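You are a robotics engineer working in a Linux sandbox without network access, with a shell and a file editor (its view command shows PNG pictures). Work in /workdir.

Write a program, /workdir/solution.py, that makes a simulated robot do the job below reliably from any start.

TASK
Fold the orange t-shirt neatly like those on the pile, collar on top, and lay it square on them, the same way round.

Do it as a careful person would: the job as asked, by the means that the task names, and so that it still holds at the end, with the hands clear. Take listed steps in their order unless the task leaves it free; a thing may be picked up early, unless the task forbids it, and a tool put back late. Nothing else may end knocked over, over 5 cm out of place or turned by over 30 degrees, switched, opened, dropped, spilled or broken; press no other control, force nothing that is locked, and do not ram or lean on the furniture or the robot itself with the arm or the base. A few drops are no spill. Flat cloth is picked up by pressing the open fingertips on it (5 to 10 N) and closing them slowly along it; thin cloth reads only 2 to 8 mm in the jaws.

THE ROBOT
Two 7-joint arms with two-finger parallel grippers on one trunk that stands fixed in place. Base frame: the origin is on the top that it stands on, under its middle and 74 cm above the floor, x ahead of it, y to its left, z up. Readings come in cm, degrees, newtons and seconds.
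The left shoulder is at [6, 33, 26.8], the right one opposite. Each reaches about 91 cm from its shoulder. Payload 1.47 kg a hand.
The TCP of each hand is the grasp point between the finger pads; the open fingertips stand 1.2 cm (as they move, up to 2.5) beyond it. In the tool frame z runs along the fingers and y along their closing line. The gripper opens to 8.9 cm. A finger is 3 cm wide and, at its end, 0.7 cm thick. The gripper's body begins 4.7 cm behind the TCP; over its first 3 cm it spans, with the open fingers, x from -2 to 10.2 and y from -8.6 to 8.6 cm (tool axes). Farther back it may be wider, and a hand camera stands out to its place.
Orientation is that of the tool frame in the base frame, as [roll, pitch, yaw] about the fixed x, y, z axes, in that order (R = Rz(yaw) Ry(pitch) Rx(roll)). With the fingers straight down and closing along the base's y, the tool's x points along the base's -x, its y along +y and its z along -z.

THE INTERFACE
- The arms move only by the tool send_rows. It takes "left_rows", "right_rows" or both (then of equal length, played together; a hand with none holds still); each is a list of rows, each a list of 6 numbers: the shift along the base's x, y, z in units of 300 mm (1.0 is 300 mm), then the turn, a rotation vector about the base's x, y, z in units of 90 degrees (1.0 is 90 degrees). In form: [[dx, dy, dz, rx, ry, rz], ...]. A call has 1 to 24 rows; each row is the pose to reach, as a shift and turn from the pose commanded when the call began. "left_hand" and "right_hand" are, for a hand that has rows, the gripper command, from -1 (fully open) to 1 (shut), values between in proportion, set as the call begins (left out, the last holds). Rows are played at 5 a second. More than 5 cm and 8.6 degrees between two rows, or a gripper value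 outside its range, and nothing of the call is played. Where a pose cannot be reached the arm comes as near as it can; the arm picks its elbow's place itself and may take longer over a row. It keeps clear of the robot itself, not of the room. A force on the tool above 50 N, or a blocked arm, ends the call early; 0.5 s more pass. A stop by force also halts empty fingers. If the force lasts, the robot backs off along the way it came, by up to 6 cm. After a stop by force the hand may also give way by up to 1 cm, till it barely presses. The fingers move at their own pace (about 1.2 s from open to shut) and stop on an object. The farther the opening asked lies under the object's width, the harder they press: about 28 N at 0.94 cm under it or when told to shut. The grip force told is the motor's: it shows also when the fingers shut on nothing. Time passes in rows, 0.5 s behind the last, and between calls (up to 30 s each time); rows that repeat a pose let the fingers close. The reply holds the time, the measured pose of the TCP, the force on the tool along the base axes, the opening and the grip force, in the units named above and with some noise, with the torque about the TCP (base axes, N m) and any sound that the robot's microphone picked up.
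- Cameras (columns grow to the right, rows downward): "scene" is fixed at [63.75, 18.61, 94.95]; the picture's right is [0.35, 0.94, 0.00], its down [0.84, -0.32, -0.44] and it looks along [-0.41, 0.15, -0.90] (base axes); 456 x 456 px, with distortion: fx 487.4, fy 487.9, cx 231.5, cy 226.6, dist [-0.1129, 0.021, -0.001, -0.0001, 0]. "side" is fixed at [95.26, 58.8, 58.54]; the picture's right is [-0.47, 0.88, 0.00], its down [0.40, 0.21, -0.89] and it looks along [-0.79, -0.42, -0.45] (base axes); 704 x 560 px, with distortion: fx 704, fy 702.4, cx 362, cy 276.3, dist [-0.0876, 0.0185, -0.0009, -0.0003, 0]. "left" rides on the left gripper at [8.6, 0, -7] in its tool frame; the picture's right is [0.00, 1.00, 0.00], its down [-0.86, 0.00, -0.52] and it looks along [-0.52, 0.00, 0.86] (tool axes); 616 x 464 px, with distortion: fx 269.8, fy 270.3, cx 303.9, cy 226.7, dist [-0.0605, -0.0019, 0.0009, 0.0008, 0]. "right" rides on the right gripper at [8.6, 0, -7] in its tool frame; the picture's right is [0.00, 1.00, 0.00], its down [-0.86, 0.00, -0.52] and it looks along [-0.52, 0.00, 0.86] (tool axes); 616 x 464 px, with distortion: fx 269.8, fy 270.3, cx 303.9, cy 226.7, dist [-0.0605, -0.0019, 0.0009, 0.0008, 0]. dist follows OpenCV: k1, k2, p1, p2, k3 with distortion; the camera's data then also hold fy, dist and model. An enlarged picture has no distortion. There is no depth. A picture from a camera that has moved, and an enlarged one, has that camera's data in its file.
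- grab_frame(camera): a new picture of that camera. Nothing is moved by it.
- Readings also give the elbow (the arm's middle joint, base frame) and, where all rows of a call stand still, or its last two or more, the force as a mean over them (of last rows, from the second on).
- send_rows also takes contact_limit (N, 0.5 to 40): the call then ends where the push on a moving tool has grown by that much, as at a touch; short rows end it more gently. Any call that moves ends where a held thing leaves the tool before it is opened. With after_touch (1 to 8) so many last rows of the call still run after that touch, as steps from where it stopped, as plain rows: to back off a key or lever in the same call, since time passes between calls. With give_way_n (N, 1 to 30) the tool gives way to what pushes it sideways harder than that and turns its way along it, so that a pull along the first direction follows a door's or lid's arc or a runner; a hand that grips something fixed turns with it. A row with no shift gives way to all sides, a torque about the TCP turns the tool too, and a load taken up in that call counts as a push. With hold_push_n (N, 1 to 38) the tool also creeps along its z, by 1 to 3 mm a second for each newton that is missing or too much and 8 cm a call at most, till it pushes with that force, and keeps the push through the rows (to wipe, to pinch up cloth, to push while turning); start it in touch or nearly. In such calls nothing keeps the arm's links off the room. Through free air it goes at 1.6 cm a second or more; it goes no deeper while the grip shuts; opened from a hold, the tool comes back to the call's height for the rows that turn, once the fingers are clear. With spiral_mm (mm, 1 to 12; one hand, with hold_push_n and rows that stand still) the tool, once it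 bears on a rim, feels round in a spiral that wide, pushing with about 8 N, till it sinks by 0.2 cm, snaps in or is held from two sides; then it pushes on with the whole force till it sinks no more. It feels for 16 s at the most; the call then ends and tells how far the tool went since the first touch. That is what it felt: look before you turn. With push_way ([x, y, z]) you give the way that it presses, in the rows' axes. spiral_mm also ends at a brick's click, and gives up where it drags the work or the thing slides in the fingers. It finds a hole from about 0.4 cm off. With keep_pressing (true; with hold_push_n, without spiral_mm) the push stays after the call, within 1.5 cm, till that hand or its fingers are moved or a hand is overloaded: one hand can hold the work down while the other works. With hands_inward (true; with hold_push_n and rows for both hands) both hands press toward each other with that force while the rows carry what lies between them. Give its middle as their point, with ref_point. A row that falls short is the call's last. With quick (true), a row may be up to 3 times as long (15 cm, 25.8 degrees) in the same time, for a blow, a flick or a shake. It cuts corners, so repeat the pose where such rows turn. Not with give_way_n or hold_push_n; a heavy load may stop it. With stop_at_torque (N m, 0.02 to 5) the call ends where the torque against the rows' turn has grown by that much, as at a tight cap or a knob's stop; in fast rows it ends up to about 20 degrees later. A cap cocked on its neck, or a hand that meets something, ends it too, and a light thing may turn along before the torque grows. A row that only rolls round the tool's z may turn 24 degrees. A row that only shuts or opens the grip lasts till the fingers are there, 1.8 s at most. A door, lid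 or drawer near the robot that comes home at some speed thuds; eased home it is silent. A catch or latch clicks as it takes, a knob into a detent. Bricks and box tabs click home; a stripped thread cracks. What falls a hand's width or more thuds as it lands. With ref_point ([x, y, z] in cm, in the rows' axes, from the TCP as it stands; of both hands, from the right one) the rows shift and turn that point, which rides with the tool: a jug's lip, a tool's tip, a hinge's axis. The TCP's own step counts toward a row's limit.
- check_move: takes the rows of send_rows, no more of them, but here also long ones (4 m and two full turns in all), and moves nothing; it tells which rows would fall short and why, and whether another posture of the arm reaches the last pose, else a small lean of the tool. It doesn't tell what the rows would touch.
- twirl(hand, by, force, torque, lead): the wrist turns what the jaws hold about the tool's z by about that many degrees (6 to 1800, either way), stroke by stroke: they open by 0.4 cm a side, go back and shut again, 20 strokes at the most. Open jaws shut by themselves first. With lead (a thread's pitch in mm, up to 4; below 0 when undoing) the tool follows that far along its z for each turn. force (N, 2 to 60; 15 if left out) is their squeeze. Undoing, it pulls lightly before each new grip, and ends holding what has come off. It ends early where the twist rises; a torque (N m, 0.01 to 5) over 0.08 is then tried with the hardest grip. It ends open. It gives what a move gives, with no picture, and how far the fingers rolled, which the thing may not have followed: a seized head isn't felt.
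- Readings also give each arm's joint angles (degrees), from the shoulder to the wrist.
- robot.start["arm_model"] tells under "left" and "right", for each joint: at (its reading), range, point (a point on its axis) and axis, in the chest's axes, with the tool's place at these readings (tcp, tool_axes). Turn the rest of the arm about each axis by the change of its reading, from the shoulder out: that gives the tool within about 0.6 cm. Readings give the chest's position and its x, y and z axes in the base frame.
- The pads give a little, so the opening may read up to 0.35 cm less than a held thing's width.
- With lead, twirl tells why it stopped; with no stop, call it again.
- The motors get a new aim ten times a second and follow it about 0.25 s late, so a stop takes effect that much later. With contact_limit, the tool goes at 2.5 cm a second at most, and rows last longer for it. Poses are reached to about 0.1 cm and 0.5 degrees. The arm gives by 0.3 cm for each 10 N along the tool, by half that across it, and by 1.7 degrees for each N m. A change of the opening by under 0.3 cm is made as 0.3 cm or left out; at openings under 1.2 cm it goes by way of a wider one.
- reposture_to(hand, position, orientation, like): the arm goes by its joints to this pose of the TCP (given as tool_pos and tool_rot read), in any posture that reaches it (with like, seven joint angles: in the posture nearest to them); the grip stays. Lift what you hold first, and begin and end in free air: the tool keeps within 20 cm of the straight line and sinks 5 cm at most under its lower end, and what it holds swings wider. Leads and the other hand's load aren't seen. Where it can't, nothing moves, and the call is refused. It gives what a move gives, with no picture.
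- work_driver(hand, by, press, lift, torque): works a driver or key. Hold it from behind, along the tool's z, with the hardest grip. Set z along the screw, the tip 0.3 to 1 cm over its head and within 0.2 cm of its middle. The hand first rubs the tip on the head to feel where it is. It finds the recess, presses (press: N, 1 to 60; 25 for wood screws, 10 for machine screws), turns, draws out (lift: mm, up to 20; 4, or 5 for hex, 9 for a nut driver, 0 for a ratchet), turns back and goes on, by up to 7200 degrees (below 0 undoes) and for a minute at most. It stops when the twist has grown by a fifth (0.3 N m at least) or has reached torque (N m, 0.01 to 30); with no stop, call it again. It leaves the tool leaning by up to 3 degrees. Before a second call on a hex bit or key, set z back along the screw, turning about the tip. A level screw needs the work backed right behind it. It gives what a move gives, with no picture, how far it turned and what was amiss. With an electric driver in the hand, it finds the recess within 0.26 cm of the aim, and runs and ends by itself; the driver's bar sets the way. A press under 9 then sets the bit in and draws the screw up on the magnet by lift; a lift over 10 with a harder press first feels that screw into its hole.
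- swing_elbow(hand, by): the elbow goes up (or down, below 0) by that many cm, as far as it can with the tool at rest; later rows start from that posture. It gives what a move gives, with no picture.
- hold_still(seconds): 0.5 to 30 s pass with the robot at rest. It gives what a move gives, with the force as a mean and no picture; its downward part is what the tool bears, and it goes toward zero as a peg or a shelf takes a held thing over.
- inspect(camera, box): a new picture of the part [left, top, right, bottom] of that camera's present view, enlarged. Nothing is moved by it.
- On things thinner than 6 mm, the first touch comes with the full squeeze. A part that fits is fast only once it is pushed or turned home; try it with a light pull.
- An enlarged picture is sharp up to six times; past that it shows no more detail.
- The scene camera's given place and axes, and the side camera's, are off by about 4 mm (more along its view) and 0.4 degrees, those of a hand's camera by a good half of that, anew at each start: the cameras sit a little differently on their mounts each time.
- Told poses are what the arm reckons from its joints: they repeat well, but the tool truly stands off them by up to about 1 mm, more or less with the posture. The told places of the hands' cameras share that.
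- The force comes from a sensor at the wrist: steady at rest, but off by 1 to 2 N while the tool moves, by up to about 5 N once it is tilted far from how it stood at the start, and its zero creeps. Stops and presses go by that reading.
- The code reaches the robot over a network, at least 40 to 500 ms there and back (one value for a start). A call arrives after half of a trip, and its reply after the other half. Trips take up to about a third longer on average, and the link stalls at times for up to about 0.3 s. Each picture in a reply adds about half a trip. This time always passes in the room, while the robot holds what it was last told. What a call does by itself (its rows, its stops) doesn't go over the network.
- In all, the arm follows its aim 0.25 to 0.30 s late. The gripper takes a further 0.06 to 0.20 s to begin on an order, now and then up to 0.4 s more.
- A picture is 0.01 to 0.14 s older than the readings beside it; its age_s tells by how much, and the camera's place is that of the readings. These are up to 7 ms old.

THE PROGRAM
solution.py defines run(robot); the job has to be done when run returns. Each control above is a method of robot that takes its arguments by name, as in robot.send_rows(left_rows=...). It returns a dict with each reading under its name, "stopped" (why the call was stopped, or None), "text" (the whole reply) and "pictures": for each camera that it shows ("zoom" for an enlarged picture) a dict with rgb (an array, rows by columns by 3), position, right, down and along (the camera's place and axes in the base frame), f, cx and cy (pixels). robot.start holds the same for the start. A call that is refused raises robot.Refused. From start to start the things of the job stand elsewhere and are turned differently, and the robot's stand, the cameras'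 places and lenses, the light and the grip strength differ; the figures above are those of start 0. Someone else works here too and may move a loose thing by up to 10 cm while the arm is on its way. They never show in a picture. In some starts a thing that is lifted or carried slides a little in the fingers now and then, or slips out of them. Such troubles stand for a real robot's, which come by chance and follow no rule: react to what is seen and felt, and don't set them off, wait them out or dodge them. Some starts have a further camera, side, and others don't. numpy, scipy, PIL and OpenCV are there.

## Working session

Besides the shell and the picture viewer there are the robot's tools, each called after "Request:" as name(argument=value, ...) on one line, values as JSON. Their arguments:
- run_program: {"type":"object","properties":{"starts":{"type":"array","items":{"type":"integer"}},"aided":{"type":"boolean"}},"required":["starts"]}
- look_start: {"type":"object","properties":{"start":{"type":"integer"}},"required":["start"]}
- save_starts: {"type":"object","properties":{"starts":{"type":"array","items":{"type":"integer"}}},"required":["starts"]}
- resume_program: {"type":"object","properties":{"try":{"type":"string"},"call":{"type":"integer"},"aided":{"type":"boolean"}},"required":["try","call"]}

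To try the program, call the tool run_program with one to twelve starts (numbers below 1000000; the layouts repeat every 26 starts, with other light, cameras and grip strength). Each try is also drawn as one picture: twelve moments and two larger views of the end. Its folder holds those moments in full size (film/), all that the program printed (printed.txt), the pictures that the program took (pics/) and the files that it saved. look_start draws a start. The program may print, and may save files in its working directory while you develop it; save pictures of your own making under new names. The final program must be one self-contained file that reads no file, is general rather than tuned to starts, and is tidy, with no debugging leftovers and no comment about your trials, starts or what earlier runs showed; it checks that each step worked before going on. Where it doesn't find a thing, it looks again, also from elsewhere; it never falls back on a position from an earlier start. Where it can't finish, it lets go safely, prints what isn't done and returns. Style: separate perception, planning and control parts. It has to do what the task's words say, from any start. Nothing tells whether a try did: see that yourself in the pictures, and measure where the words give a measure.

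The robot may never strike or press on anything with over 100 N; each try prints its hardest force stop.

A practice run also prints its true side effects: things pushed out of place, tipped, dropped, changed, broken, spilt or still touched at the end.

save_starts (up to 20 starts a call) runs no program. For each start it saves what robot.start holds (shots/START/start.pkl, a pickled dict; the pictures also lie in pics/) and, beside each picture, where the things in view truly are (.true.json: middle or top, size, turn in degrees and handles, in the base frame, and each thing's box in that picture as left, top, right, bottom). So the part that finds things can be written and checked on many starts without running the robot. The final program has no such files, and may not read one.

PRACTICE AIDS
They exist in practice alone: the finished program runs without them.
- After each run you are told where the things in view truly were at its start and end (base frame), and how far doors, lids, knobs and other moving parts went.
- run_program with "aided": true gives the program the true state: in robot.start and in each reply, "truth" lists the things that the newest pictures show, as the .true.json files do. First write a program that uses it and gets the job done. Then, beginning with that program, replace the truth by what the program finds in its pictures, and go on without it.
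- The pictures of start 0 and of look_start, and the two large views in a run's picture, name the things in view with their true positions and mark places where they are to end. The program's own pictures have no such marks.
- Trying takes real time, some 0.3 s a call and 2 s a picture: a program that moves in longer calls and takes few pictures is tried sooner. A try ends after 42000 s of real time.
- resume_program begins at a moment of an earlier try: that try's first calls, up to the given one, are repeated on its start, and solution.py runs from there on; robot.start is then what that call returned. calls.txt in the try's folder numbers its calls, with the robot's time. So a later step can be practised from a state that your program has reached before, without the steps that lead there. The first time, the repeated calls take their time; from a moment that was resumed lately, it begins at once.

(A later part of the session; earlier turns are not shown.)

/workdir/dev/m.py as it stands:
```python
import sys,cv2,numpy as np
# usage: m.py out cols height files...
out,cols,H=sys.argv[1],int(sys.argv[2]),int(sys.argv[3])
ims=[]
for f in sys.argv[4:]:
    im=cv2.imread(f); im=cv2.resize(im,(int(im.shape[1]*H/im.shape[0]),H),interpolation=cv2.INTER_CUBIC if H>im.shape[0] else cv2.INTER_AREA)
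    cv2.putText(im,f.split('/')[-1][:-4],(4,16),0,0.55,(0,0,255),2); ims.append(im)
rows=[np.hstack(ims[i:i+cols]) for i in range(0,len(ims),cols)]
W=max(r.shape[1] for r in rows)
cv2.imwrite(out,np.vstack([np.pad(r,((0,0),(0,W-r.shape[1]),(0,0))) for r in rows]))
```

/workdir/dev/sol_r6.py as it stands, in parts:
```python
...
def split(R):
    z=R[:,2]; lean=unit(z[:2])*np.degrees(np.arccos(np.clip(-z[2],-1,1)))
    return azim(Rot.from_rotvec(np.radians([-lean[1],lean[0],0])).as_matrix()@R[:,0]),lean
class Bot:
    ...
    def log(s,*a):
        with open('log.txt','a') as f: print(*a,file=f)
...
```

```bash
cd /workdir; cut -c1-200 runs/007_start0/log.txt | grep -v "grab" | sed 's/ box .*//' | head -170
```

```text
[1] survey t=2.4 real=5 stop=None
    l [3.0, 57.4, 44.8] off 0.1 F[-0.1, 0.1, 0.0] w8.88 q[-20, -26, 4, 108, 11, 87, 0] el[-22, 20, 56]
    r [20.0, 11.5, 39.3] off 0.1 F[-0.2, 0.1, -0.3] w8.88 q[28, -45, 19, 128, 16, 82, -38] el[21, -35, 51]
    own [[17.6, 44.6, 0.1], [6.4, 47.7, 1.8], [23.1, 44.9, 0.1], [2.8, 25.5, 0.1]] neck [-2.6, 50.6, 1.3] top 8.3
[2] survey t=3.4 real=8 stop=None
    l [6.2, 55.9, 46.8] off 0.1 F[-0.1, -0.1, -0.2] w8.88 q[-10, -26, 1, 107, 10, 85, -34] el[-24, 21, 55]
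    r [17.1, 5.9, 40.8] off 0.1 F[-0.0, 0.4, 0.0] w8.88 q[24, -60, 21, 131, 23, 89, -14] el[18, -40, 46]
    own [[17.6, 44.6, 0.1], [6.4, 47.7, 1.8], [23.1, 44.9, 0.1], [2.8, 25.5, 0.1]] neck [-2.6, 50.6, 1.3] top 8.3
[5] press t=5.9 real=98 stop=None
    l [22.1, 42.4, 2.7] off 0.4 F[-1.3, -0.3, 6.6] w6.07 q[-3, 17, 27, 135, -16, 30, 37] el[-8, 36, 53]
    r [30.0, 10.0, 36.0] off 0.1 F[0.1, 0.3, -0.1] w8.88 q[18, -38, 15, 127, 9, 90, -26] el[20, -31, 53]
    own [[17.6, 44.6, 0.1], [6.6, 47.8, 2.0], [23.2, 44.8, 0.1], [2.8, 25.5, 0.1]] neck [-2.6, 50.6, 1.2] top 7.0
[6] lift A t=9.8 real=271 stop=None
    l [24.0, 62.0, 52.0] off 0.1 F[-0.4, -0.1, -1.0] w0.53 q[-11, 13, 23, 58, -6, 94, 34] el[-11, 36, 54]
    r [17.1, 21.9, 32.9] off 0.1 F[-0.3, 1.0, 0.0] w8.88 q[19, -30, 33, 128, 19, 61, -11] el[20, -27, 54]
    own [[21.2, 48.8, 0.2], [18.0, 55.1, 1.8], [26.5, 64.1, 50.2], [4.0, 45.4, 0.1]] neck [23.5, 70.2, 14.9] top 52.2
[9] press t=12.2 real=349 stop=None
    l [24.0, 62.0, 52.1] off 0.1 F[0.0, 0.0, -0.8] w0.53 q[-11, 13, 23, 57, -6, 94, 34] el[-11, 36, 54]
    r [5.5, 47.3, 2.5] off 0.2 F[-1.1, -0.8, 3.5] w4.99 q[49, 64, 28, 56, -28, 64, 70] el[23, 9, 35]
    own [[21.2, 48.8, 0.2], [17.8, 55.2, 1.9], [26.6, 64.1, 50.3], [4.0, 45.4, 0.1]] neck [24.0, 69.9, 14.9] top 52.3
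[10] seat t=13.0 real=382 stop=None
    l [24.0, 62.0, 52.0] off 0.1 F[-0.1, -0.1, -0.8] w0.53 q[-11, 13, 23, 57, -6, 94, 34] el[-11, 36, 54]
    r [5.5, 47.4, 2.5] off 0.3 F[-0.1, -1.5, 4.2] w5.04 q[49, 65, 28, 56, -28, 64, 70] el[23, 9, 35]
    own [[21.2, 48.8, 0.2], [17.8, 55.2, 1.9], [26.6, 64.1, 50.2], [4.0, 45.4, 0.1]] neck [24.0, 69.9, 14.9] top 52.3
[11] hang t=17.5 real=638 stop=None
    l [16.5, 78.9, 60.0] off 0.1 F[0.1, -0.4, -0.8] w0.53 q[-20, 12, 13, 58, -4, 70, 51] el[-13, 37, 54]
    r [32.0, 21.0, 60.1] off 0.1 F[-0.1, 0.8, -0.9] w0.36 q[3, -3, 33, 57, 2, 112, -23] el[27, -15, 56]
    own [[28.3, 35.4, 4.5], [17.2, 80.4, 9.2], [18.2, 83.2, 58.9], [32.5, 19.3, 57.2]] neck [22.8, 52.0, 42.3] top 61.0
[14] lay hem t=21.2 real=792 stop=None
    l [-11.6, 71.5, 14.1] off 0.1 F[0.2, -0.2, -0.2] w0.53 q[-40, 2, 5, 130, 0, 48, 24] el[-18, 34, 56]
    r [4.0, 13.4, 14.1] off 0.1 F[-1.2, 0.6, -0.4] w0.36 q[10, -22, 63, 144, 49, 49, -21] el[19, -24, 55]
    own [[29.6, 34.5, 0.2], [16.7, 75.1, 5.3], [-10.9, 74.2, 10.6], [3.7, 11.2, 11.5]] neck [-8.2, 43.0, 0.6] top 13.7
[15] drop A t=24.5 real=910 stop=None
    l [17.8, 38.0, 30.8] off 0.1 F[0.6, -0.3, 0.1] w5.95 q[-1, -34, 22, 137, 22, 62, -34] el[-26, 17, 54]
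    r [4.0, 13.4, 14.1] off 0.1 F[-1.3, 0.6, -0.4] w0.36 q[10, -22, 63, 144, 49, 49, -21] el[19, -24, 55]
    own [[29.6, 34.5, 0.2], [16.7, 75.1, 5.3], [-12.2, 75.5, 0.3], [3.7, 11.2, 11.5]] neck [-8.3, 42.7, 0.5] top 12.5
[18] press t=26.3 real=973 stop=None
    l [24.5, 44.5, 2.6] off 0.3 F[-0.9, -0.5, 4.2] w4.97 q[-6, 23, 29, 128, -20, 33, 11] el[-7, 38, 52]
    r [4.0, 13.4, 14.1] off 0.1 F[-0.9, 0.4, -0.4] w0.36 q[10, -22, 63, 144, 49, 49, -21] el[19, -24, 55]
    own [[29.6, 34.5, 0.2], [16.7, 75.1, 5.3], [-12.2, 75.5, 0.3], [3.7, 11.2, 11.5]] neck [-8.3, 42.7, 0.5] top 12.5
[19] hang side t=30.3 real=1129 stop=None
    l [12.0, 68.0, 61.0] off 0.0 F[-0.2, -0.4, -0.6] w0.53 q[-25, 4, 20, 57, -2, 92, 38] el[-15, 33, 56]
    r [12.0, 15.0, 58.0] off 0.1 F[-0.6, 0.5, -1.0] w0.36 q[3, -3, 57, 57, 12, 121, 21] el[25, -15, 56]
    own [[16.1, 70.1, 49.7], [11.1, 69.1, 25.4], [0.9, 43.8, 1.1], [11.5, 12.9, 55.6]] neck [10.9, 18.2, 21.7] top 60.7
[22] lay side t=35.3 real=1279 stop=None
    l [34.9, 68.0, 7.1] off 0.1 F[0.1, 0.1, 0.1] w0.53 q[-3, 53, 19, 67, -17, 63, 61] el[0, 46, 41]
    r [35.0, 15.0, 4.0] off 0.0 F[-0.6, -0.1, 0.5] w0.36 q[-31, 1, 64, 154, -1, 26, -12] el[29, -14, 56]
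    own [[28.7, 69.4, 0.2], [4.0, 65.3, 3.4], [0.8, 43.6, 0.7], [34.9, 12.7, 1.5]] neck [9.1, 20.3, 0.2] top 8.2
[23] drop B t=39.0 real=1385 stop=None
    l [34.9, 68.0, 7.0] off 0.1 F[0.0, 0.1, -0.1] w0.53 q[-3, 53, 19, 67, -17, 63, 61] el[0, 46, 41]
    r [18.2, 16.0, 28.8] off 0.1 F[0.2, -0.1, -0.5] w5.04 q[6, -51, 41, 142, 38, 67, -27] el[12, -33, 48]
    own [[28.7, 69.4, 0.2], [4.0, 65.3, 3.4], [0.8, 43.6, 0.7], [34.6, 12.8, 1.4]] neck [9.1, 20.3, 0.2] top 8.2
S [12.18695498 17.4625931   0.        ] tip-neck 26.53639010867906 to H 55.463366340113225
[26] press t=40.8 real=1440 stop=None
    l [34.9, 68.0, 7.0] off 0.1 F[-0.1, -0.1, 0.0] w0.53 q[-3, 53, 19, 67, -17, 63, 61] el[0, 46, 41]
    r [12.2, 17.7, 2.7] off 0.4 F[-1.5, -1.2, 7.8] w5.09 q[-34, -42, 105, 139, 61, 47, 11] el[7, -18, 48]
    own [[28.7, 69.4, 0.2], [4.0, 65.3, 3.4], [0.8, 43.6, 0.7], [34.6, 12.8, 1.4]] neck [9.1, 20.3, 0.1] top 8.2
[27] hang line t=45.4 real=1582 stop=None
    l [28.1, 66.0, 54.0] off 0.1 F[-0.1, -0.4, -0.5] w0.53 q[-12, 15, 24, 58, -8, 80, 55] el[-11, 37, 54]
    r [28.0, 9.1, 54.1] off 0.1 F[0.0, 0.1, -1.1] w0.41 q[-5, -27, 27, 84, 14, 120, -19] el[19, -23, 55]
    own [[31.1, 70.7, 42.5], [26.9, 70.5, 18.4], [25.8, 17.3, 6.7], [33.7, 16.4, 28.2]] neck [28.9, 7.0, 42.4] top 53.6
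[28] stretch t=48.1 real=1652 stop=None
    l [28.0, 71.0, 54.0] off 0.0 F[-0.2, -1.3, -0.6] w0.53 q[-14, 17, 23, 58, -9, 73, 51] el[-10, 38, 53]
    r [28.0, 9.1, 54.1] off 0.1 F[0.1, 1.4, -1.0] w0.43 q[-5, -27, 27, 84, 14, 120, -19] el[19, -23, 55]
    own [[31.4, 74.1, 42.7], [26.8, 73.2, 18.5], [24.0, 21.7, 8.0], [33.0, 20.2, 29.2]] neck [28.3, 7.6, 42.3] top 53.7
span 61.3
[31] lay strip t=53.4 real=1804 stop=None
    l [31.0, 70.4, 6.0] off 0.1 F[-0.1, -0.0, 0.2] w0.53 q[-8, 50, 18, 74, -16, 59, 58] el[-2, 47, 42]
    r [32.5, 9.0, 3.3] off 0.1 F[-0.7, 0.1, 2.2] w0.43 q[-30, -25, 76, 163, 49, 33, -44] el[15, -17, 54]
    own [[24.0, 71.2, 4.6], [13.6, 71.3, 4.1], [23.6, 21.5, 0.1], [11.0, 18.5, 1.3]] neck [23.5, 7.0, 0.2] top 6.3
[32] release t=57.1 real=1880 stop=None
    l [17.0, 48.7, 36.8] off 0.1 F[-0.3, -0.0, 0.3] w4.51 q[-13, -26, 26, 121, 4, 68, 26] el[-22, 19, 55]
    r [20.1, 17.9, 36.8] off 0.1 F[0.2, 0.4, -0.3] w4.44 q[-12, -55, 42, 126, 40, 83, -24] el[8, -28, 47]
    own [[24.1, 71.1, 4.7], [13.6, 71.3, 4.1], [23.6, 21.5, 0.1], [10.8, 18.6, 1.3]] neck [23.3, 7.0, 0.2] top 6.3
strip 90.23675806820393 length 66.78145463743816 widths [[8.1, 33.3], [7.4, 32.4], [6.4, 32.4], [7.0, 32.7], [6.8, 33.5]]
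[36] press t=59.7 real=1904 stop=None
    l [8.4, 42.8, 2.6] off 0.2 F[-0.8, -0.4, 4.0] w6.05 q[1, -2, 15, 161, 2, 21, -31] el[-15, 29, 56]
    r [30.4, 42.9, 2.6] off 0.2 F[0.1, -0.7, 2.4] w6.05 q[-94, -69, 112, 85, 66, 71, 54] el[13, 5, 35]
    own [[24.1, 71.1, 4.7], [13.6, 71.3, 4.1], [23.6, 21.5, 0.1], [10.9, 18.7, 1.3]] neck [23.3, 7.0, 0.2] top 6.3
[37] seat t=60.5 real=1931 stop=None
    l [8.4, 42.8, 2.6] off 0.2 F[-0.7, -0.3, 4.5] w6.05 q[1, -2, 15, 161, 2, 21, -31] el[-15, 29, 56]
    r [30.4, 42.9, 2.5] off 0.3 F[0.6, -0.9, 4.1] w6.07 q[-94, -69, 112, 85, 66, 71, 54] el[13, 5, 35]
    own [[24.1, 71.1, 4.7], [13.6, 71.3, 4.1], [23.6, 21.5, 0.1], [10.9, 18.7, 1.3]] neck [23.3, 7.0, 0.2] top 6.3
[38] hang fold t=65.0 real=2054 stop=None
    l [8.4, 20.8, 30.1] off 0.1 F[-0.1, -0.1, -0.9] w0.65 q[20, -45, 27, 138, 19, 84, -7] el[-34, 18, 51]
    r [30.3, 20.9, 30.1] off 0.1 F[0.0, 0.1, -0.2] w0.0 q[-46, -49, 60, 118, 41, 92, 49] el[7, -14, 48]
    own [[15.6, 49.5, 0.6], [5.7, 26.1, 0.1], [15.7, 21.2, 0.7], [10.6, 16.0, 3.6]] neck [22.6, 8.1, 0.2] top 29.8
[41] lay pack t=68.8 real=2172 stop=None
    l [8.3, 45.7, 4.0] off 0.0 F[-0.3, -2.1, 3.1] w0.67 q[0, -3, 12, 158, 2, 26, -35] el[-16, 29, 56]
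    r [30.2, 45.8, 4.1] off 0.1 F[-0.1, 0.1, -0.2] w0.0 q[-99, -70, 114, 75, 63, 74, 59] el[15, 7, 35]
    own [[16.0, 50.2, 0.9], [5.5, 26.3, 0.1], [15.3, 22.9, 0.8], [8.8, 22.4, 2.7]] neck [18.7, 11.7, 0.2] top 6.9
[42] release t=72.9 real=2246 stop=None
    l [13.2, 27.8, 40.8] off 0.0 F[-0.2, 0.1, 0.2] w5.04 q[11, -46, 19, 127, 19, 81, -19] el[-33, 16, 51]
    r [24.0, 9.9, 36.9] off 0.1 F[0.2, 0.2, -0.4] w4.97 q[-4, -64, 28, 136, 34, 88, -29] el[8, -33, 44]
    own [[16.0, 50.2, 0.9], [5.5, 26.3, 0.1], [15.2, 22.7, 0.4], [8.8, 22.1, 2.2]] neck [18.7, 11.7, 0.2] top 7.0
pack 109.55199432373047 40.94107113163369 25.874669066168956
[46] press t=75.3 real=2271 stop=None
    l [7.6, 43.7, 2.6] off 0.2 F[-0.7, -1.0, 5.5] w8.11 q[-7, -3, 21, 161, 4, 22, -14] el[-15, 29, 56]
    r [30.0, 8.1, 36.0] off 0.1 F[-0.1, -0.1, -0.1] w4.97 q[-6, -48, 27, 128, 20, 96, -40] el[12, -29, 50]
    own [[16.0, 50.2, 0.9], [5.5, 26.3, 0.1], [15.3, 22.8, 0.6], [8.8, 22.3, 2.5]] neck [18.7, 11.7, 0.2] top 6.7
[47] lift t=80.1 real=2431 stop=None
    l [-10.4, 85.4, 14.0] off 0.1 F[0.5, -0.6, -0.3] w0.48 q[-34, 27, -4, 96, 2, 57, -85] el[-16, 45, 51]
    r [30.0, 8.1, 36.0] off 0.1 F[0.2, -0.2, -0.1] w4.97 q[-6, -48, 27, 128, 20, 96, -40] el[12, -29, 50]
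    own [[13.8, 60.2, 0.4], [-15.4, 61.5, 0.8], [-5.2, 62.1, 3.4], [-11.5, 64.6, 2.2]] neck [-4.8, 52.6, 0.2] top 13.5
[50] drag t=83.5 real=2728 stop=None
    l [23.7, 82.6, 8.2] off 0.2 F[-2.1, -0.7, 2.0] w0.48 q[-15, 57, 14, 57, -13, 67, -135] el[-4, 50, 39]
    r [30.0, 8.1, 36.0] off 0.1 F[0.0, 0.0, -0.1] w4.97 q[-6, -48, 27, 128, 20, 96, -40] el[12, -29, 50]
    own [[11.5, 59.2, 1.5], [-3.3, 80.0, 5.0], [2.3, 69.7, 7.1], [1.9, 76.6, 6.8]] neck [-4.0, 66.8, 1.8] top 9.6
[51] release t=87.2 real=2892 stop=None
    l [3.8, 77.2, 40.8] off 0.1 F[-0.3, -0.3, -0.3] w4.99 q[-20, 1, -3, 91, 6, 71, -18] el[-17, 33, 56]
    r [30.0, 8.1, 36.0] off 0.1 F[0.0, 0.0, -0.2] w4.97 q[-6, -47, 27, 128, 20, 96, -40] el[12, -29, 50]
    own [[11.5, 59.2, 1.5], [-3.3, 80.0, 5.0], [2.3, 69.6, 7.0], [1.8, 76.4, 7.0]] neck [-4.1, 67.0, 1.6] top 9.7
```

```bash
cd /workdir; for k in 0 3 5 13 16 7; do python3 dev/m.py out/s$k.png 5 320 $(ls runs/007_start$k/pics/*_side.png | tail -n +2); done; ls runs/007_start0/pics/*.png | xargs -n1 basename | tr '\n' ' '
```

```text
000_left.png 000_right.png 000_scene.png 000_side.png 003_left.png 004_right.png 008_right.png 009_side.png 015_side.png 016_scene.png 020_left.png 021_side.png 025_side.png 026_scene.png 030_right.png 031_side.png 036_side.png 037_scene.png 041_left.png 042_right.png 043_side.png 049_side.png 050_scene.png 054_left.png 055_right.png 056_side.png 060_side.png 061_scene.png 065_left.png 066_side.png 
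```

View /workdir/out/s0.png

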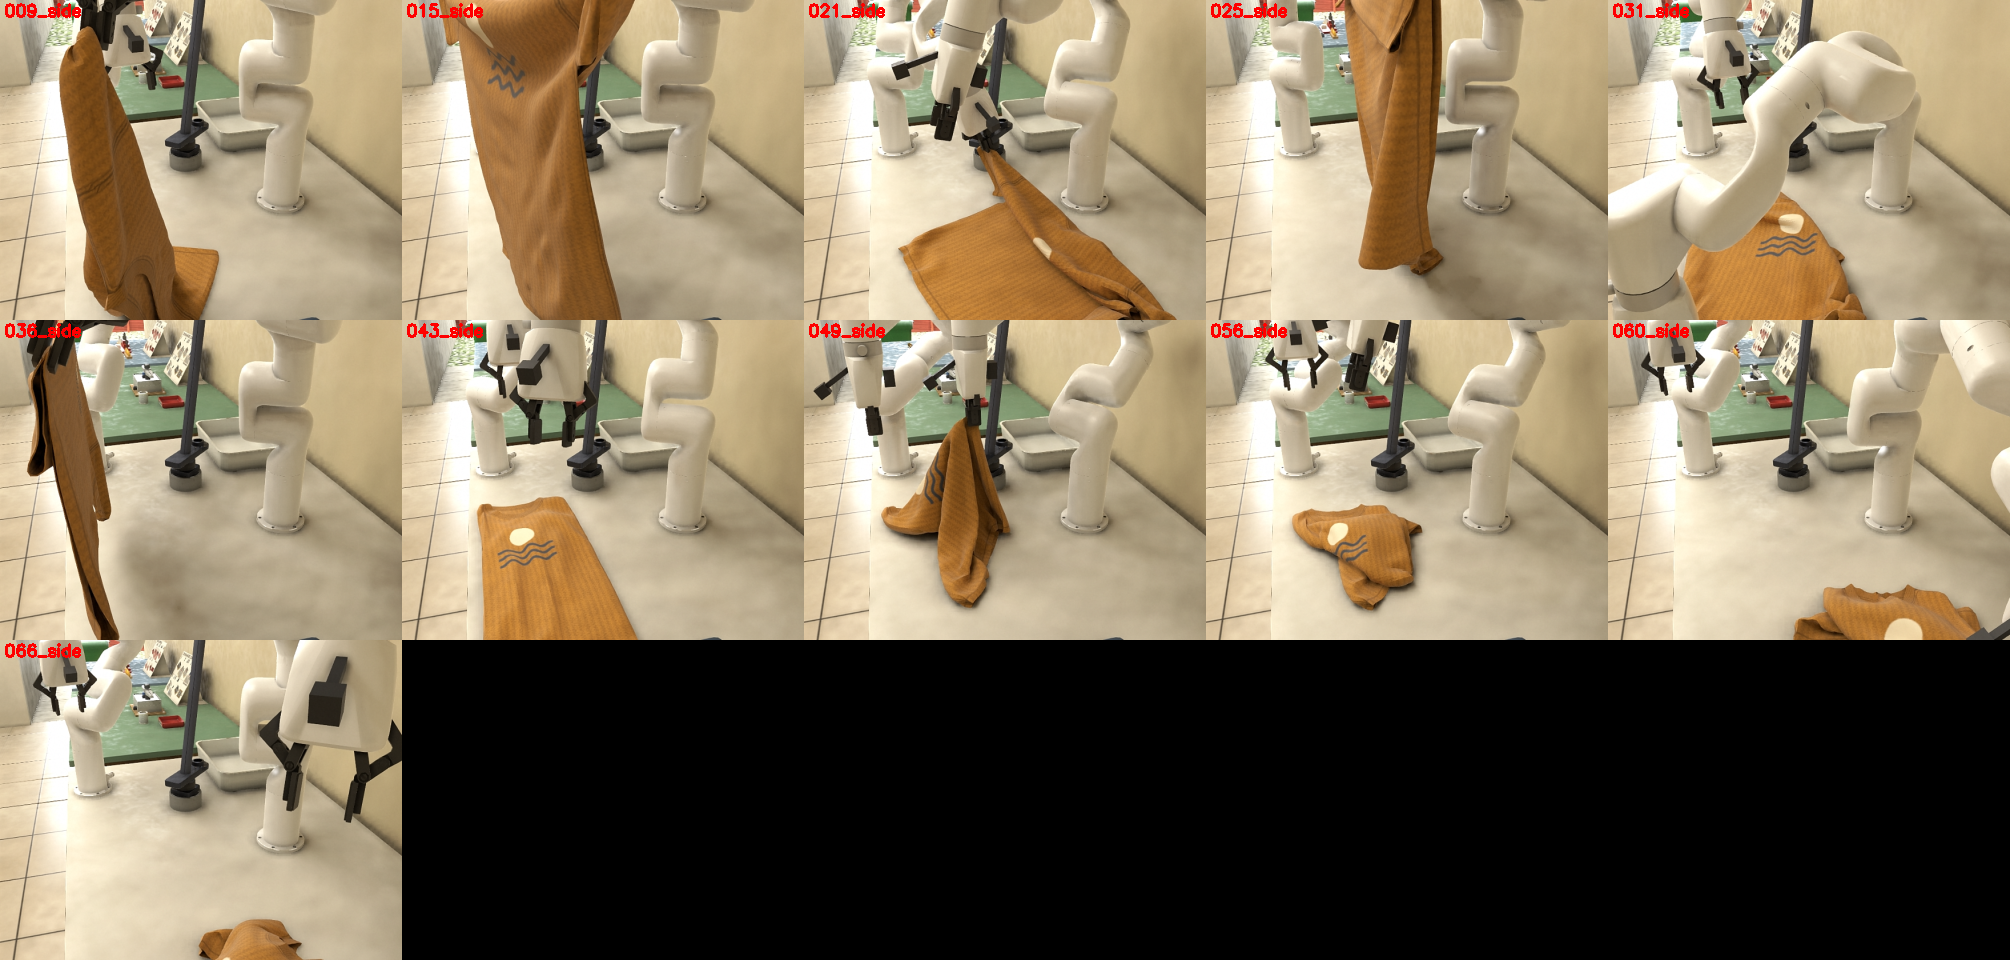

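```bash
cd /workdir; cat > dev/brief.py <<'E'
import sys,re
for d in sys.argv[1:]:
    print('==',d); L=open(d+'/log.txt').read().split('\n'); i=0
    while i<len(L):
        l=L[i]; i+=1
        if 'grab' in l or not l.strip() or l.startswith('    own'): continue
        if l.startswith('['):
            f=lambda s:re.sub(r' q\[.*','',s.strip()).replace(', ',',').replace(' off 0.1','').replace(' off 0.0','')
            print(re.sub(r' real=\d+','',l).replace(' stop=None',''),'|',f(L[i]),'|',f(L[i+1])); i+=2
        else: print(l[:200])
E
python3 dev/brief.py runs/007_start{3,5,13} | grep -v survey
```

```text
== runs/007_start3
[5] press t=7.3 | l [23.2,46.5,2.7] off 0.3 F[-0.9,-0.8,6.2] w6.03 | r [30.0,10.0,36.0] F[0.1,0.1,-0.5] w8.88
[6] lift A t=11.4 | l [24.0,62.0,52.0] F[-0.2,-0.1,-1.1] w0.44 | r [17.1,21.9,32.7] F[0.3,-0.3,-0.2] w8.88
[9] press t=14.4 | l [24.0,61.9,52.0] F[-0.4,-0.3,-1.5] w0.44 | r [11.8,39.5,2.5] off 0.2 F[-0.3,0.3,3.3] w5.0
[10] seat t=15.5 | l [23.9,62.0,52.0] F[-0.4,-0.5,-1.8] w0.44 | r [11.8,39.5,2.5] off 0.3 F[0.1,0.1,4.7] w5.03
[11] hang t=20.0 | l [16.4,79.0,60.0] F[0.3,-1.7,-1.5] w0.41 | r [32.0,21.0,60.0] F[0.1,0.7,-1.0] w0.33
[14] lay hem t=24.7 | l [-11.6,71.5,14.1] F[-0.7,-0.6,0.4] w0.41 | r [4.0,13.4,14.0] F[0.0,-0.4,0.0] w0.33
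[15] drop A t=28.2 | l [17.8,38.0,30.8] F[-0.2,-0.5,0.1] w5.99 | r [4.0,13.5,14.0] F[-0.1,-0.2,-0.5] w0.33
[18] press t=31.0 | l [24.3,42.9,2.6] off 0.2 F[0.3,0.3,3.0] w5.0 | r [3.9,13.5,14.0] F[-0.4,0.1,-0.6] w0.33
[19] seat t=32.1 | l [24.3,42.9,2.5] off 0.4 F[-2.1,-0.4,7.1] w5.0 | r [4.0,13.5,14.0] F[-0.6,0.1,-0.3] w0.33
[20] hang side t=36.4 | l [12.0,68.0,61.0] F[-0.5,-1.1,-1.5] w0.44 | r [12.0,15.0,58.0] F[-0.3,0.4,-0.6] w0.33
[23] lay side t=41.6 | l [35.1,68.1,7.2] off 0.2 F[-0.5,0.2,1.3] w0.44 | r [35.0,15.0,4.0] F[-0.1,0.2,0.8] w0.33
[24] drop B t=45.4 | l [35.0,68.0,7.0] F[-0.5,-0.1,0.0] w0.44 | r [18.1,16.0,28.8] F[0.1,0.1,-0.5] w5.0
S [14.74834952 15.32085973  0.        ] tip-neck 34.52593228285082 to H 56.47065292233618
[27] press t=48.3 | l [35.0,68.0,7.0] F[-0.6,-0.6,0.0] w0.44 | r [14.7,15.5,2.5] off 0.2 F[-0.3,-1.6,6.5] w5.0
[28] hang line t=53.5 | l [28.0,66.0,56.7] F[-0.5,-1.2,-1.6] w0.44 | r [28.0,9.0,54.0] F[0.6,0.2,-0.8] w0.55
[29] stretch t=56.4 | l [28.0,70.9,56.8] F[0.0,-2.4,-2.1] w0.44 | r [28.0,9.0,54.0] F[0.5,1.3,-0.6] w0.55
span 61.3
[32] lay strip t=62.7 | l [32.5,70.3,5.9] F[-0.6,-0.4,0.0] w0.44 | r [32.5,9.0,3.2] F[-0.8,-0.4,1.5] w0.55
[33] release t=66.7 | l [17.0,48.8,36.8] off 0.2 F[-0.7,-0.4,-0.5] w4.44 | r [20.0,17.9,36.7] F[0.4,0.4,0.0] w4.48
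strip 89.74307250976562 length 69.49257491347316 widths [[8.7, 33.7], [8.1, 32.6], [8.1, 32.6], [8.5, 33.0], [8.5, 33.7]]
[37] press t=71.1 | l [10.3,42.2,2.6] off 0.2 F[-3.0,0.5,4.9] w5.96 | r [30.7,42.1,2.5] F[-0.7,0.6,2.9] w5.99
[38] seat t=72.2 | l [10.3,42.2,2.5] off 0.2 F[-2.9,0.5,5.8] w5.96 | r [30.6,42.1,2.5] off 0.2 F[-0.6,-1.3,5.0] w5.99
[39] hang fold t=78.8 | l [-9.5,58.0,43.0] F[-0.6,-0.1,0.6] w0.0 | r [-12.7,37.8,43.0] F[-0.3,-0.1,-0.9] w0.0
[40] hang fold t=79.9 | l [-9.5,58.0,43.0] F[-0.6,-0.0,0.5] w0.0 | r [-12.6,37.9,43.0] F[0.0,0.3,-0.5] w0.0
[43] lay pack t=85.5 | l [23.0,52.9,4.0] F[-0.8,-0.4,-0.1] w0.0 | r [19.8,32.7,4.0] F[0.4,-0.1,-0.1] w0.0
[44] release t=90.1 stop=stopped in row 8 (left hand): the arm was blocked (forearm on something outside); the commanded pose is now the measured one | l [1.3,42.6,40.2] off 1.2 F[-0.2,-0.1,-0.4] w5.0 | r [23.8,10.7,36.3] off 1.0 F[0.2,0.5,-0.4] w4.96
pack 91.06091177463531 67.56249030190214 25.13457951841695
[48] press t=95.0 | l [21.7,70.7,6.3] F[-0.6,-0.0,0.5] w7.99 | r [30.0,8.0,36.0] F[0.4,-0.0,-0.3] w4.96
[49] seat t=96.1 | l [21.6,70.7,5.8] F[-0.4,-0.1,2.1] w7.99 | r [30.0,8.0,36.0] F[0.4,-0.1,-0.4] w4.96
[50] seat t=97.2 | l [21.7,70.7,5.8] off 0.2 F[-1.2,-0.5,4.4] w8.03 | r [30.0,8.0,36.0] F[0.4,0.2,-0.3] w4.96
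[51] lift t=101.3 | l [21.4,82.6,15.0] F[-0.1,-0.7,-0.7] w0.52 | r [30.0,8.0,36.0] F[0.4,0.1,-0.3] w4.96
[54] drag t=104.6 | l [13.9,86.9,8.0] F[-1.3,-1.3,0.5] w0.55 | r [30.0,8.0,36.0] F[0.4,0.1,-0.3] w4.96
[55] release t=108.3 | l [6.1,71.1,40.7] off 0.2 F[-0.4,-0.4,-0.3] w4.96 | r [30.0,8.0,36.0] F[0.4,0.1,-0.4] w4.96
== runs/007_start5
[5] press t=6.3 | l [26.3,35.6,2.7] off 0.4 F[0.0,0.1,5.7] w6.04 | r [30.0,10.0,36.0] F[0.1,0.2,0.1] w8.87
[6] lift A t=10.2 | l [24.0,62.0,52.1] F[0.3,0.0,-1.5] w0.56 | r [17.0,22.0,32.8] F[-0.3,0.1,-0.1] w8.87
[9] press t=12.6 | l [24.0,61.9,52.1] F[0.4,-0.0,-1.4] w0.56 | r [7.5,44.7,2.5] off 0.2 F[-1.0,-0.8,3.7] w5.0
[10] hang t=17.0 | l [16.4,78.9,60.0] F[1.3,-0.5,-1.4] w0.56 | r [31.9,21.0,60.0] F[-0.4,0.8,-1.0] w0.36
[13] lay hem t=20.9 | l [-11.5,71.4,14.1] F[-0.1,-0.5,-0.2] w0.53 | r [3.9,13.4,14.0] F[0.1,0.4,-0.1] w0.36
[14] drop A t=24.4 | l [17.8,38.0,30.9] F[-0.3,-0.0,0.0] w6.04 | r [4.0,13.5,14.0] F[0.0,0.3,-0.3] w0.36
[17] press t=26.6 | l [24.4,45.0,2.4] off 0.3 F[-0.6,0.6,3.6] w6.04 | r [4.0,13.5,14.0] F[-0.2,0.2,-0.1] w0.36
[18] hang side t=30.8 | l [12.0,68.0,61.0] F[0.8,0.1,-0.5] w0.0 | r [12.0,15.0,58.0] F[-0.2,0.2,-1.0] w0.36
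[21] lay side t=36.0 | l [35.0,68.1,7.1] F[0.0,0.0,-0.1] w0.0 | r [35.0,15.1,4.0] F[0.2,0.1,0.0] w0.36
[22] drop B t=38.9 | l [35.0,68.0,7.1] F[0.0,0.1,0.1] w0.0 | r [17.9,16.0,28.8] F[0.4,0.4,-0.5] w5.97
S [12.42104233  8.67965953  0.        ] tip-neck 28.48876971720611 to H 63.4989908468656
[25] press t=41.1 | l [35.0,68.1,7.1] F[-0.1,-0.0,-0.2] w0.0 | r [12.3,8.9,2.7] off 0.6 F[1.6,-5.6,20.4] w6.24
[26] seat t=42.1 | l [35.0,68.1,7.1] F[-0.2,-0.1,-0.2] w0.0 | r [12.3,8.9,2.8] off 0.3 F[1.3,-1.3,8.1] w6.04
[27] hang line t=46.8 | l [28.1,66.0,56.8] F[0.7,0.1,-0.5] w0.0 | r [27.9,9.0,54.0] F[0.3,0.1,-1.4] w0.71
[28] stretch t=49.5 | l [28.0,71.0,56.7] F[0.8,-0.0,-0.7] w0.0 | r [27.9,9.0,54.0] F[0.1,0.2,-1.4] w0.71
span 61.3
[31] lay strip t=55.5 | l [31.0,70.4,6.0] F[-0.1,0.1,0.0] w0.0 | r [32.4,9.3,3.5] off 0.4 F[-4.8,-2.3,13.4] w0.59
[32] release t=60.1 | l [16.9,48.7,36.9] F[0.5,0.1,-0.3] w4.49 | r [20.1,17.8,36.6] off 0.2 F[0.4,0.2,-0.6] w4.44
strip 84.2894058227539 length 21.64205889338719 widths [[4.8, 32.6], [5.1, 32.8]]
== runs/007_start13
[5] press t=7.5 | l [13.0,50.9,2.6] off 0.3 F[-1.0,-0.4,7.3] w6.08 | r [30.0,10.1,36.0] F[0.4,0.4,-0.6] w8.89
[6] lift A t=11.3 | l [24.0,62.0,52.0] F[0.1,0.1,-1.3] w0.51 | r [17.1,21.9,32.8] F[0.2,1.3,-0.8] w8.89
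[9] press t=14.2 | l [24.0,61.9,52.1] F[0.1,0.1,-1.0] w0.51 | r [2.7,45.3,2.5] off 0.2 F[0.2,-0.5,1.9] w4.99
[10] seat t=15.2 | l [24.0,61.9,52.0] F[0.0,0.0,-0.9] w0.51 | r [2.7,45.3,2.5] off 0.3 F[-0.6,-0.5,3.0] w4.99
[11] hang t=19.8 | l [16.4,79.0,60.0] F[0.4,-0.4,-0.9] w0.51 | r [32.0,21.0,60.1] F[0.4,0.8,-0.9] w0.31
[14] lay hem t=23.9 | l [-11.6,71.5,14.0] F[-0.0,-0.3,0.0] w0.51 | r [4.0,13.4,14.0] F[-0.2,0.6,-0.8] w0.31
[15] drop A t=27.3 | l [17.8,37.9,30.8] F[0.1,-0.1,-0.2] w6.01 | r [4.0,13.5,14.0] F[-0.3,0.6,-1.2] w0.31
[18] press t=29.6 | l [22.9,44.6,2.5] off 0.2 F[-1.4,-0.1,4.6] w5.03 | r [4.0,13.5,14.0] F[-0.3,0.8,-0.5] w0.31
[19] hang side t=34.6 | l [12.0,68.0,66.0] F[-0.1,-0.6,-1.0] w0.47 | r [12.0,15.0,58.0] F[0.2,1.5,-0.8] w0.31
[22] lay side t=39.5 | l [35.1,68.1,7.1] F[-0.1,0.8,0.2] w0.43 | r [34.9,14.9,4.0] F[-0.6,0.8,-0.4] w0.31
[23] drop B t=43.1 | l [35.0,68.0,7.0] F[-0.1,0.1,0.0] w0.43 | r [18.1,16.0,28.7] F[-0.1,0.1,-0.9] w4.91
S [12.31730203 15.91753408  0.        ] tip-neck 33.731291110777235 to H 56.78701992986456
[26] press t=45.5 | l [35.0,68.0,7.0] F[-0.1,0.1,-0.2] w0.43 | r [12.3,16.0,2.5] off 0.2 F[-0.6,-1.6,5.9] w4.99
[27] hang line t=50.4 | l [28.0,66.5,56.3] F[-0.1,-0.4,-0.8] w0.43 | r [27.9,9.0,54.0] F[-0.0,0.8,-0.8] w0.35
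[28] stretch t=53.2 | l [28.0,71.4,56.4] F[-0.3,-0.8,-0.7] w0.43 | r [28.0,9.0,54.0] F[0.0,1.4,-1.0] w0.35
span 61.8
[31] lay strip t=58.7 | l [29.5,70.9,6.0] F[-0.5,0.2,-0.1] w0.43 | r [32.5,9.0,3.3] F[-1.1,0.5,-0.2] w0.35
[32] release t=62.4 | l [16.9,48.8,36.8] off 0.2 F[-0.2,0.1,-0.1] w4.45 | r [20.1,17.9,36.7] F[0.1,0.2,-0.1] w4.49
strip 93.1798300743103 length 70.66880498390094 widths [[9.1, 34.4], [9.0, 33.7], [8.7, 33.7], [9.2, 34.1], [9.5, 34.4]]
[36] press t=65.7 | l [8.4,42.5,2.6] off 0.2 F[-0.9,-0.1,4.4] w6.01 | r [29.6,43.6,2.5] off 0.2 F[0.8,0.6,0.9] w6.01
[37] seat t=66.7 | l [8.4,42.4,2.6] off 0.2 F[-0.8,0.1,4.6] w6.01 | r [29.5,43.6,2.4] off 0.5 F[0.4,-1.8,8.6] w6.12
[38] hang fold t=71.3 | l [9.6,20.4,30.0] F[-0.1,0.1,-0.3] w0.43 | r [30.7,21.6,30.0] F[0.4,0.3,-1.4] w0.39
[41] lay pack t=74.8 | l [8.2,45.4,4.0] F[-0.6,-1.7,3.0] w0.43 | r [29.3,46.6,4.2] off 0.2 F[0.3,-1.4,2.2] w0.39
[42] release t=78.5 | l [13.6,27.9,40.9] F[-0.1,0.1,0.0] w4.95 | r [24.1,9.8,36.7] F[-0.0,-0.6,-0.7] w4.99
pack 93.01278734207153 35.41151383731848 30.089931960179793
[46] press t=81.7 | l [19.6,44.9,2.5] F[-0.4,0.4,1.1] w8.0 | r [30.1,8.0,36.0] F[0.4,-0.0,-0.7] w4.99
[47] seat t=82.7 | l [19.7,44.9,2.2] off 0.3 F[-1.3,-1.2,6.9] w8.07 | r [30.1,8.0,36.0] F[0.5,0.1,-0.6] w4.99
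[48] lift t=89.1 | l [-7.4,61.3,46.0] F[-0.1,-0.0,-1.4] w0.62 | r [30.1,8.0,36.0] F[0.4,0.2,-0.5] w4.99
[49] lift t=91.8 | l [-16.7,72.6,46.0] F[-0.1,-0.1,-1.3] w0.62 | r [30.1,8.1,36.0] F[0.4,0.3,-0.5] w4.99
[52] lay t=96.1 | l [17.1,81.2,8.1] F[-2.8,-0.5,2.3] w0.66 | r [30.1,8.0,36.0] F[0.4,0.3,-0.4] w4.99
[53] release t=100.7 | l [-2.3,72.6,40.8] F[-0.1,0.1,-0.1] w4.95 | r [30.1,8.0,36.0] F[0.4,0.1,-0.5] w4.99
```

```bash
cd /workdir; python3 dev/brief.py runs/007_start{16,7} | grep -v survey; for k in 3 5 13 16 7; do ls runs/007_start$k/pics/*{left,right}.png | sort | xargs -n1 basename | tr '\n' ' '; echo; done
```

```text
== runs/007_start16
[5] press t=5.7 | l [25.1,39.6,2.6] off 0.3 F[-0.6,0.4,6.8] w6.08 | r [30.0,10.0,36.0] F[0.3,0.0,0.1] w8.89
[6] lift A t=9.5 | l [23.9,62.0,52.0] F[-0.2,-0.4,-1.0] w0.5 | r [17.0,21.9,32.8] F[-0.1,0.4,-0.6] w8.89
[9] press t=11.8 | l [24.0,62.0,52.0] F[-0.2,-0.4,-1.0] w0.5 | r [6.3,46.5,2.5] off 0.2 F[0.2,-0.1,3.3] w5.0
[10] hang t=16.3 | l [16.5,78.9,60.0] F[-0.2,-1.2,-1.0] w0.5 | r [32.0,21.0,60.0] F[-0.1,1.4,-0.5] w0.32
[13] lay hem t=19.8 | l [-11.6,71.4,13.9] F[0.1,-0.5,0.0] w0.5 | r [4.0,13.5,14.0] F[0.1,-0.4,-0.5] w0.32
[14] drop A t=23.2 | l [17.8,37.9,30.8] F[0.0,-0.4,0.0] w5.98 | r [4.0,13.5,14.0] F[-0.3,-0.3,-0.4] w0.32
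[17] press t=24.9 | l [23.4,45.4,2.7] off 0.2 F[-1.3,-0.7,4.5] w3.96 | r [4.0,13.5,14.0] F[-0.0,-0.1,-0.2] w0.32
[18] hang side t=33.8 | l [12.0,68.0,61.0] F[-0.1,-1.0,-0.9] w0.43 | r [12.1,15.0,58.0] F[-0.2,0.4,-1.0] w0.32
[21] lay side t=38.0 | l [35.0,68.0,7.0] F[-0.1,-0.1,-0.2] w0.43 | r [35.0,15.0,4.0] F[-0.3,0.4,0.1] w0.32
[22] drop B t=41.3 | l [35.0,68.0,7.0] F[-0.4,-0.1,0.1] w0.43 | r [18.0,15.9,28.8] F[-0.1,0.5,0.0] w4.0
S [14.15468088 15.35053123  0.        ] tip-neck 32.22002482928901 to H 56.61162621605618
[25] press t=43.0 | l [35.0,68.0,7.0] F[-0.4,-0.1,-0.1] w0.43 | r [14.1,15.4,2.6] F[-0.6,-1.9,5.5] w4.03
[26] hang line t=51.6 | l [28.0,66.0,56.7] F[-0.2,-0.9,-0.9] w0.43 | r [28.0,9.0,54.0] F[0.4,0.2,-0.4] w0.4
[27] stretch t=54.2 | l [28.0,71.0,56.7] F[-0.4,-1.3,-0.9] w0.43 | r [28.0,9.0,54.0] F[0.3,0.6,-0.6] w0.4
span 61.3
[30] lay strip t=59.3 | l [29.5,70.2,5.9] F[-0.1,-0.1,0.1] w0.43 | r [32.5,9.0,3.3] F[-0.8,0.1,1.1] w0.4
[31] release t=62.1 | l [16.9,48.6,36.8] F[-0.6,-0.6,-0.3] w4.43 | r [20.0,17.8,36.8] F[0.0,0.6,-0.3] w4.54
strip 93.7826452255249 length 70.64947278527669 widths [[9.1, 33.9], [9.0, 32.6], [9.3, 33.0], [9.5, 33.5], [9.0, 33.4]]
[35] press t=65.4 | l [8.7,43.8,2.6] off 0.8 F[6.6,17.8,0.4] w6.05 | r [27.4,44.1,2.6] off 0.8 F[-6.5,-18.1,8.0] w6.05
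[36] seat t=66.2 | l [8.8,43.9,2.4] off 1.0 F[1.8,16.5,11.0] w6.16 | r [27.4,44.1,2.6] off 0.8 F[-6.4,-16.6,7.0] w6.08
[37] hang fold t=69.0 stop=stopped in row 8 (left hand): the held thing left the tool; the commanded pose is now the measured one | l [8.8,38.0,12.8] off 42.1 F[-0.1,0.4,0.2] w0.0 | r [28.0,38.4,12.7] off 51.2 F[-0.5,0.4,-0.7] w0.25
[40] lay pack t=72.2 stop=stopped in row 12 (right hand): the force on the tool passed its limit at 72 N (the readings are from after the stop) (hand on the other arm); the com | l [-5.8,55.8,32.6] off 40.4 F[-0.3,-0.3,0.9] w0.0 | r [-6.3,40.6,32.1] off 38.3 F[0.1,0.6,-2.0] w0.25
[41] release t=74.8 stop=stopped in row 6 (left hand): the force on the tool passed its limit at 68 N (the readings are from after the stop) (hand on the other arm); the comma | l [-3.5,52.2,39.5] off 8.1 F[-0.2,-0.9,0.3] w4.93 | r [-1.3,35.6,39.0] off 36.2 F[-1.6,-0.4,0.3] w4.97
pack 114.35300827026367 16.065156862297684 41.95976274273954
[45] press t=78.5 | l [-3.2,54.8,2.4] F[0.2,-0.5,1.0] w8.03 | r [30.2,8.2,36.0] off 0.3 F[0.2,-0.1,0.3] w4.97
[46] seat t=79.3 | l [-3.1,54.8,2.1] off 0.2 F[-0.3,-0.8,4.9] w8.14 | r [30.2,8.2,36.0] off 0.3 F[0.3,-0.1,0.2] w4.97
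[47] lift t=81.9 stop=stopped in row 10 (left hand): the held thing left the tool; the commanded pose is now the measured one | l [-3.8,56.3,12.6] off 10.6 F[-0.1,-0.1,0.2] w0.0 | r [30.2,8.2,36.0] off 0.3 F[0.1,-0.1,0.1] w4.97
[50] drag t=85.3 | l [14.0,89.6,8.0] F[-0.1,-0.2,-0.3] w0.0 | r [30.2,8.2,36.0] off 0.3 F[0.2,-0.2,0.1] w4.97
[51] release t=88.1 | l [6.1,73.8,40.7] F[0.7,-0.3,-0.3] w5.0 | r [30.2,8.2,36.0] off 0.3 F[0.2,-0.1,0.4] w4.97
== runs/007_start7
[5] press t=6.5 | l [18.3,43.5,2.6] off 0.3 F[-1.4,-0.4,8.7] w6.08 | r [30.0,10.0,36.0] F[0.1,0.1,0.0] w8.88
[6] lift A t=10.5 | l [24.0,62.0,52.0] F[-0.2,-0.2,-1.5] w0.56 | r [17.0,21.9,32.7] F[-0.9,0.5,-0.9] w8.88
[9] press t=13.0 | l [24.0,62.0,52.1] F[0.1,-0.4,-1.2] w0.56 | r [8.0,40.6,2.5] off 0.2 F[-0.1,0.4,3.2] w5.01
[10] hang t=17.4 | l [16.5,79.0,60.0] F[0.3,-0.7,-1.0] w0.56 | r [32.0,21.0,60.0] F[-0.2,1.3,-0.6] w0.29
[13] lay hem t=22.2 | l [-11.6,71.5,14.0] F[0.2,-0.4,-0.5] w0.52 | r [4.1,13.6,14.0] F[0.2,-0.1,-0.2] w0.29
[14] drop A t=25.6 | l [17.8,38.0,30.8] F[0.5,-0.8,-0.6] w6.04 | r [4.1,13.6,14.0] F[0.4,-0.2,-0.2] w0.29
[17] press t=28.4 | l [24.5,42.8,2.5] off 0.3 F[-1.6,-0.0,5.6] w5.95 | r [4.0,13.6,14.0] F[0.1,0.0,-0.2] w0.29
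[18] hang side t=33.4 | l [12.0,68.0,66.0] F[0.3,-1.6,-1.4] w0.48 | r [12.0,15.0,58.0] F[-0.1,1.3,-0.1] w0.29
[21] lay side t=38.4 | l [35.0,67.9,7.0] F[-0.0,-0.6,-0.7] w0.48 | r [35.0,14.9,4.0] F[-0.2,0.5,0.2] w0.29
[22] drop B t=41.5 | l [35.0,67.9,6.9] F[0.1,-0.4,-0.7] w0.48 | r [18.1,15.9,28.8] F[-0.5,0.1,-0.2] w6.01
S [15.09953155 18.85473307  0.        ] tip-neck 31.333687941255814 to H 52.939318548514144
[25] press t=43.8 | l [35.0,68.0,7.0] F[0.4,-0.1,-0.4] w0.48 | r [15.1,18.9,2.3] off 0.2 F[0.1,-1.3,6.2] w6.04
[26] hang line t=48.0 | l [28.0,65.4,56.7] F[0.7,-0.7,-1.3] w0.48 | r [28.0,9.0,54.0] F[0.1,0.6,-0.6] w0.4
[27] stretch t=50.9 stop=stopped in row 5 (left hand): the force on the tool changed by as much as was asked; the commanded pose now lies on the row's line, as far along as th | l [28.0,69.6,56.6] off 0.9 F[0.2,-2.9,-1.0] w0.48 | r [28.0,9.1,54.0] F[0.3,3.0,-0.5] w0.4
span 59.85809406532067
[30] lay strip t=57.1 | l [32.5,69.0,6.1] off 0.2 F[0.1,-1.1,-0.5] w0.44 | r [32.5,9.1,3.3] F[-1.2,0.6,2.8] w0.44
[31] release t=61.4 | l [16.9,48.8,36.9] off 0.2 F[0.1,0.1,-0.5] w4.45 | r [20.0,17.9,36.8] F[-0.1,0.4,0.2] w4.45
strip 87.48863983154297 length 69.38505036312556 widths [[7.8, 32.7], [7.2, 32.1], [6.4, 32.2], [5.2, 32.5], [4.6, 32.5]]
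[35] press t=64.8 | l [10.3,44.7,2.7] off 0.7 F[3.5,12.5,0.5] w6.01 | r [31.4,42.9,2.6] off 0.7 F[-5.1,-13.9,7.8] w6.01
[36] seat t=65.7 | l [10.4,44.8,2.5] off 1.0 F[0.6,12.0,8.8] w6.12 | r [31.4,42.9,2.6] off 0.7 F[-5.2,-13.1,7.0] w6.01
[37] hang fold t=70.4 | l [9.3,22.2,30.1] off 0.2 F[0.1,0.1,-1.2] w0.36 | r [31.1,21.2,30.0] off 0.2 F[0.3,0.0,0.0] w0.0
[38] drag pack t=75.9 | l [21.5,80.8,8.8] off 0.2 F[-0.8,-1.1,0.7] w0.36 | r [18.8,59.1,8.7] F[-0.8,0.5,0.0] w0.0
[39] drag pack t=76.9 | l [24.1,80.5,8.2] off 0.3 F[-1.3,-0.8,2.3] w0.4 | r [21.5,58.8,8.0] F[-0.6,0.2,0.5] w0.0
[40] release t=81.3 | l [1.7,68.5,40.8] off 0.2 F[0.2,-0.1,-0.5] w5.04 | r [24.0,10.0,36.8] off 0.2 F[-0.1,0.2,0.1] w4.91
000_left.png 000_right.png 003_left.png 004_right.png 008_right.png 020_left.png 031_right.png 042_left.png 043_right.png 056_left.png 057_right.png 070_left.png 
000_left.png 000_right.png 003_left.png 004_right.png 008_right.png 018_left.png 028_right.png 040_left.png 041_right.png 
000_left.png 000_right.png 003_left.png 004_right.png 009_right.png 020_left.png 030_right.png 041_left.png 042_right.png 053_left.png 054_right.png 066_left.png 
000_left.png 000_right.png 003_left.png 004_right.png 008_right.png 018_left.png 028_right.png 039_left.png 040_right.png 051_left.png 052_right.png 063_left.png 
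000_left.png 000_right.png 003_left.png 004_right.png 008_right.png 018_left.png 028_right.png 039_left.png 040_right.png 052_left.png 053_right.png 
```

```bash
cd /workdir; R=runs/007_start; python3 dev/geo.py=0 2>/dev/null; python3 dev/geo.py -5,45,-5,85,7 3 ${R}0/pics/041_left.png ${R}3/pics/042_left.png ${R}13/pics/041_left.png ${R}0/pics/042_right.png ${R}3/pics/043_right.png ${R}13/pics/042_right.png ${R}16/pics/039_left.png ${R}7/pics/039_left.png ${R}13/pics/053_left.png ${R}16/pics/040_right.png ${R}7/pics/040_right.png ${R}13/pics/054_right.png
```

```text
(no output)
```

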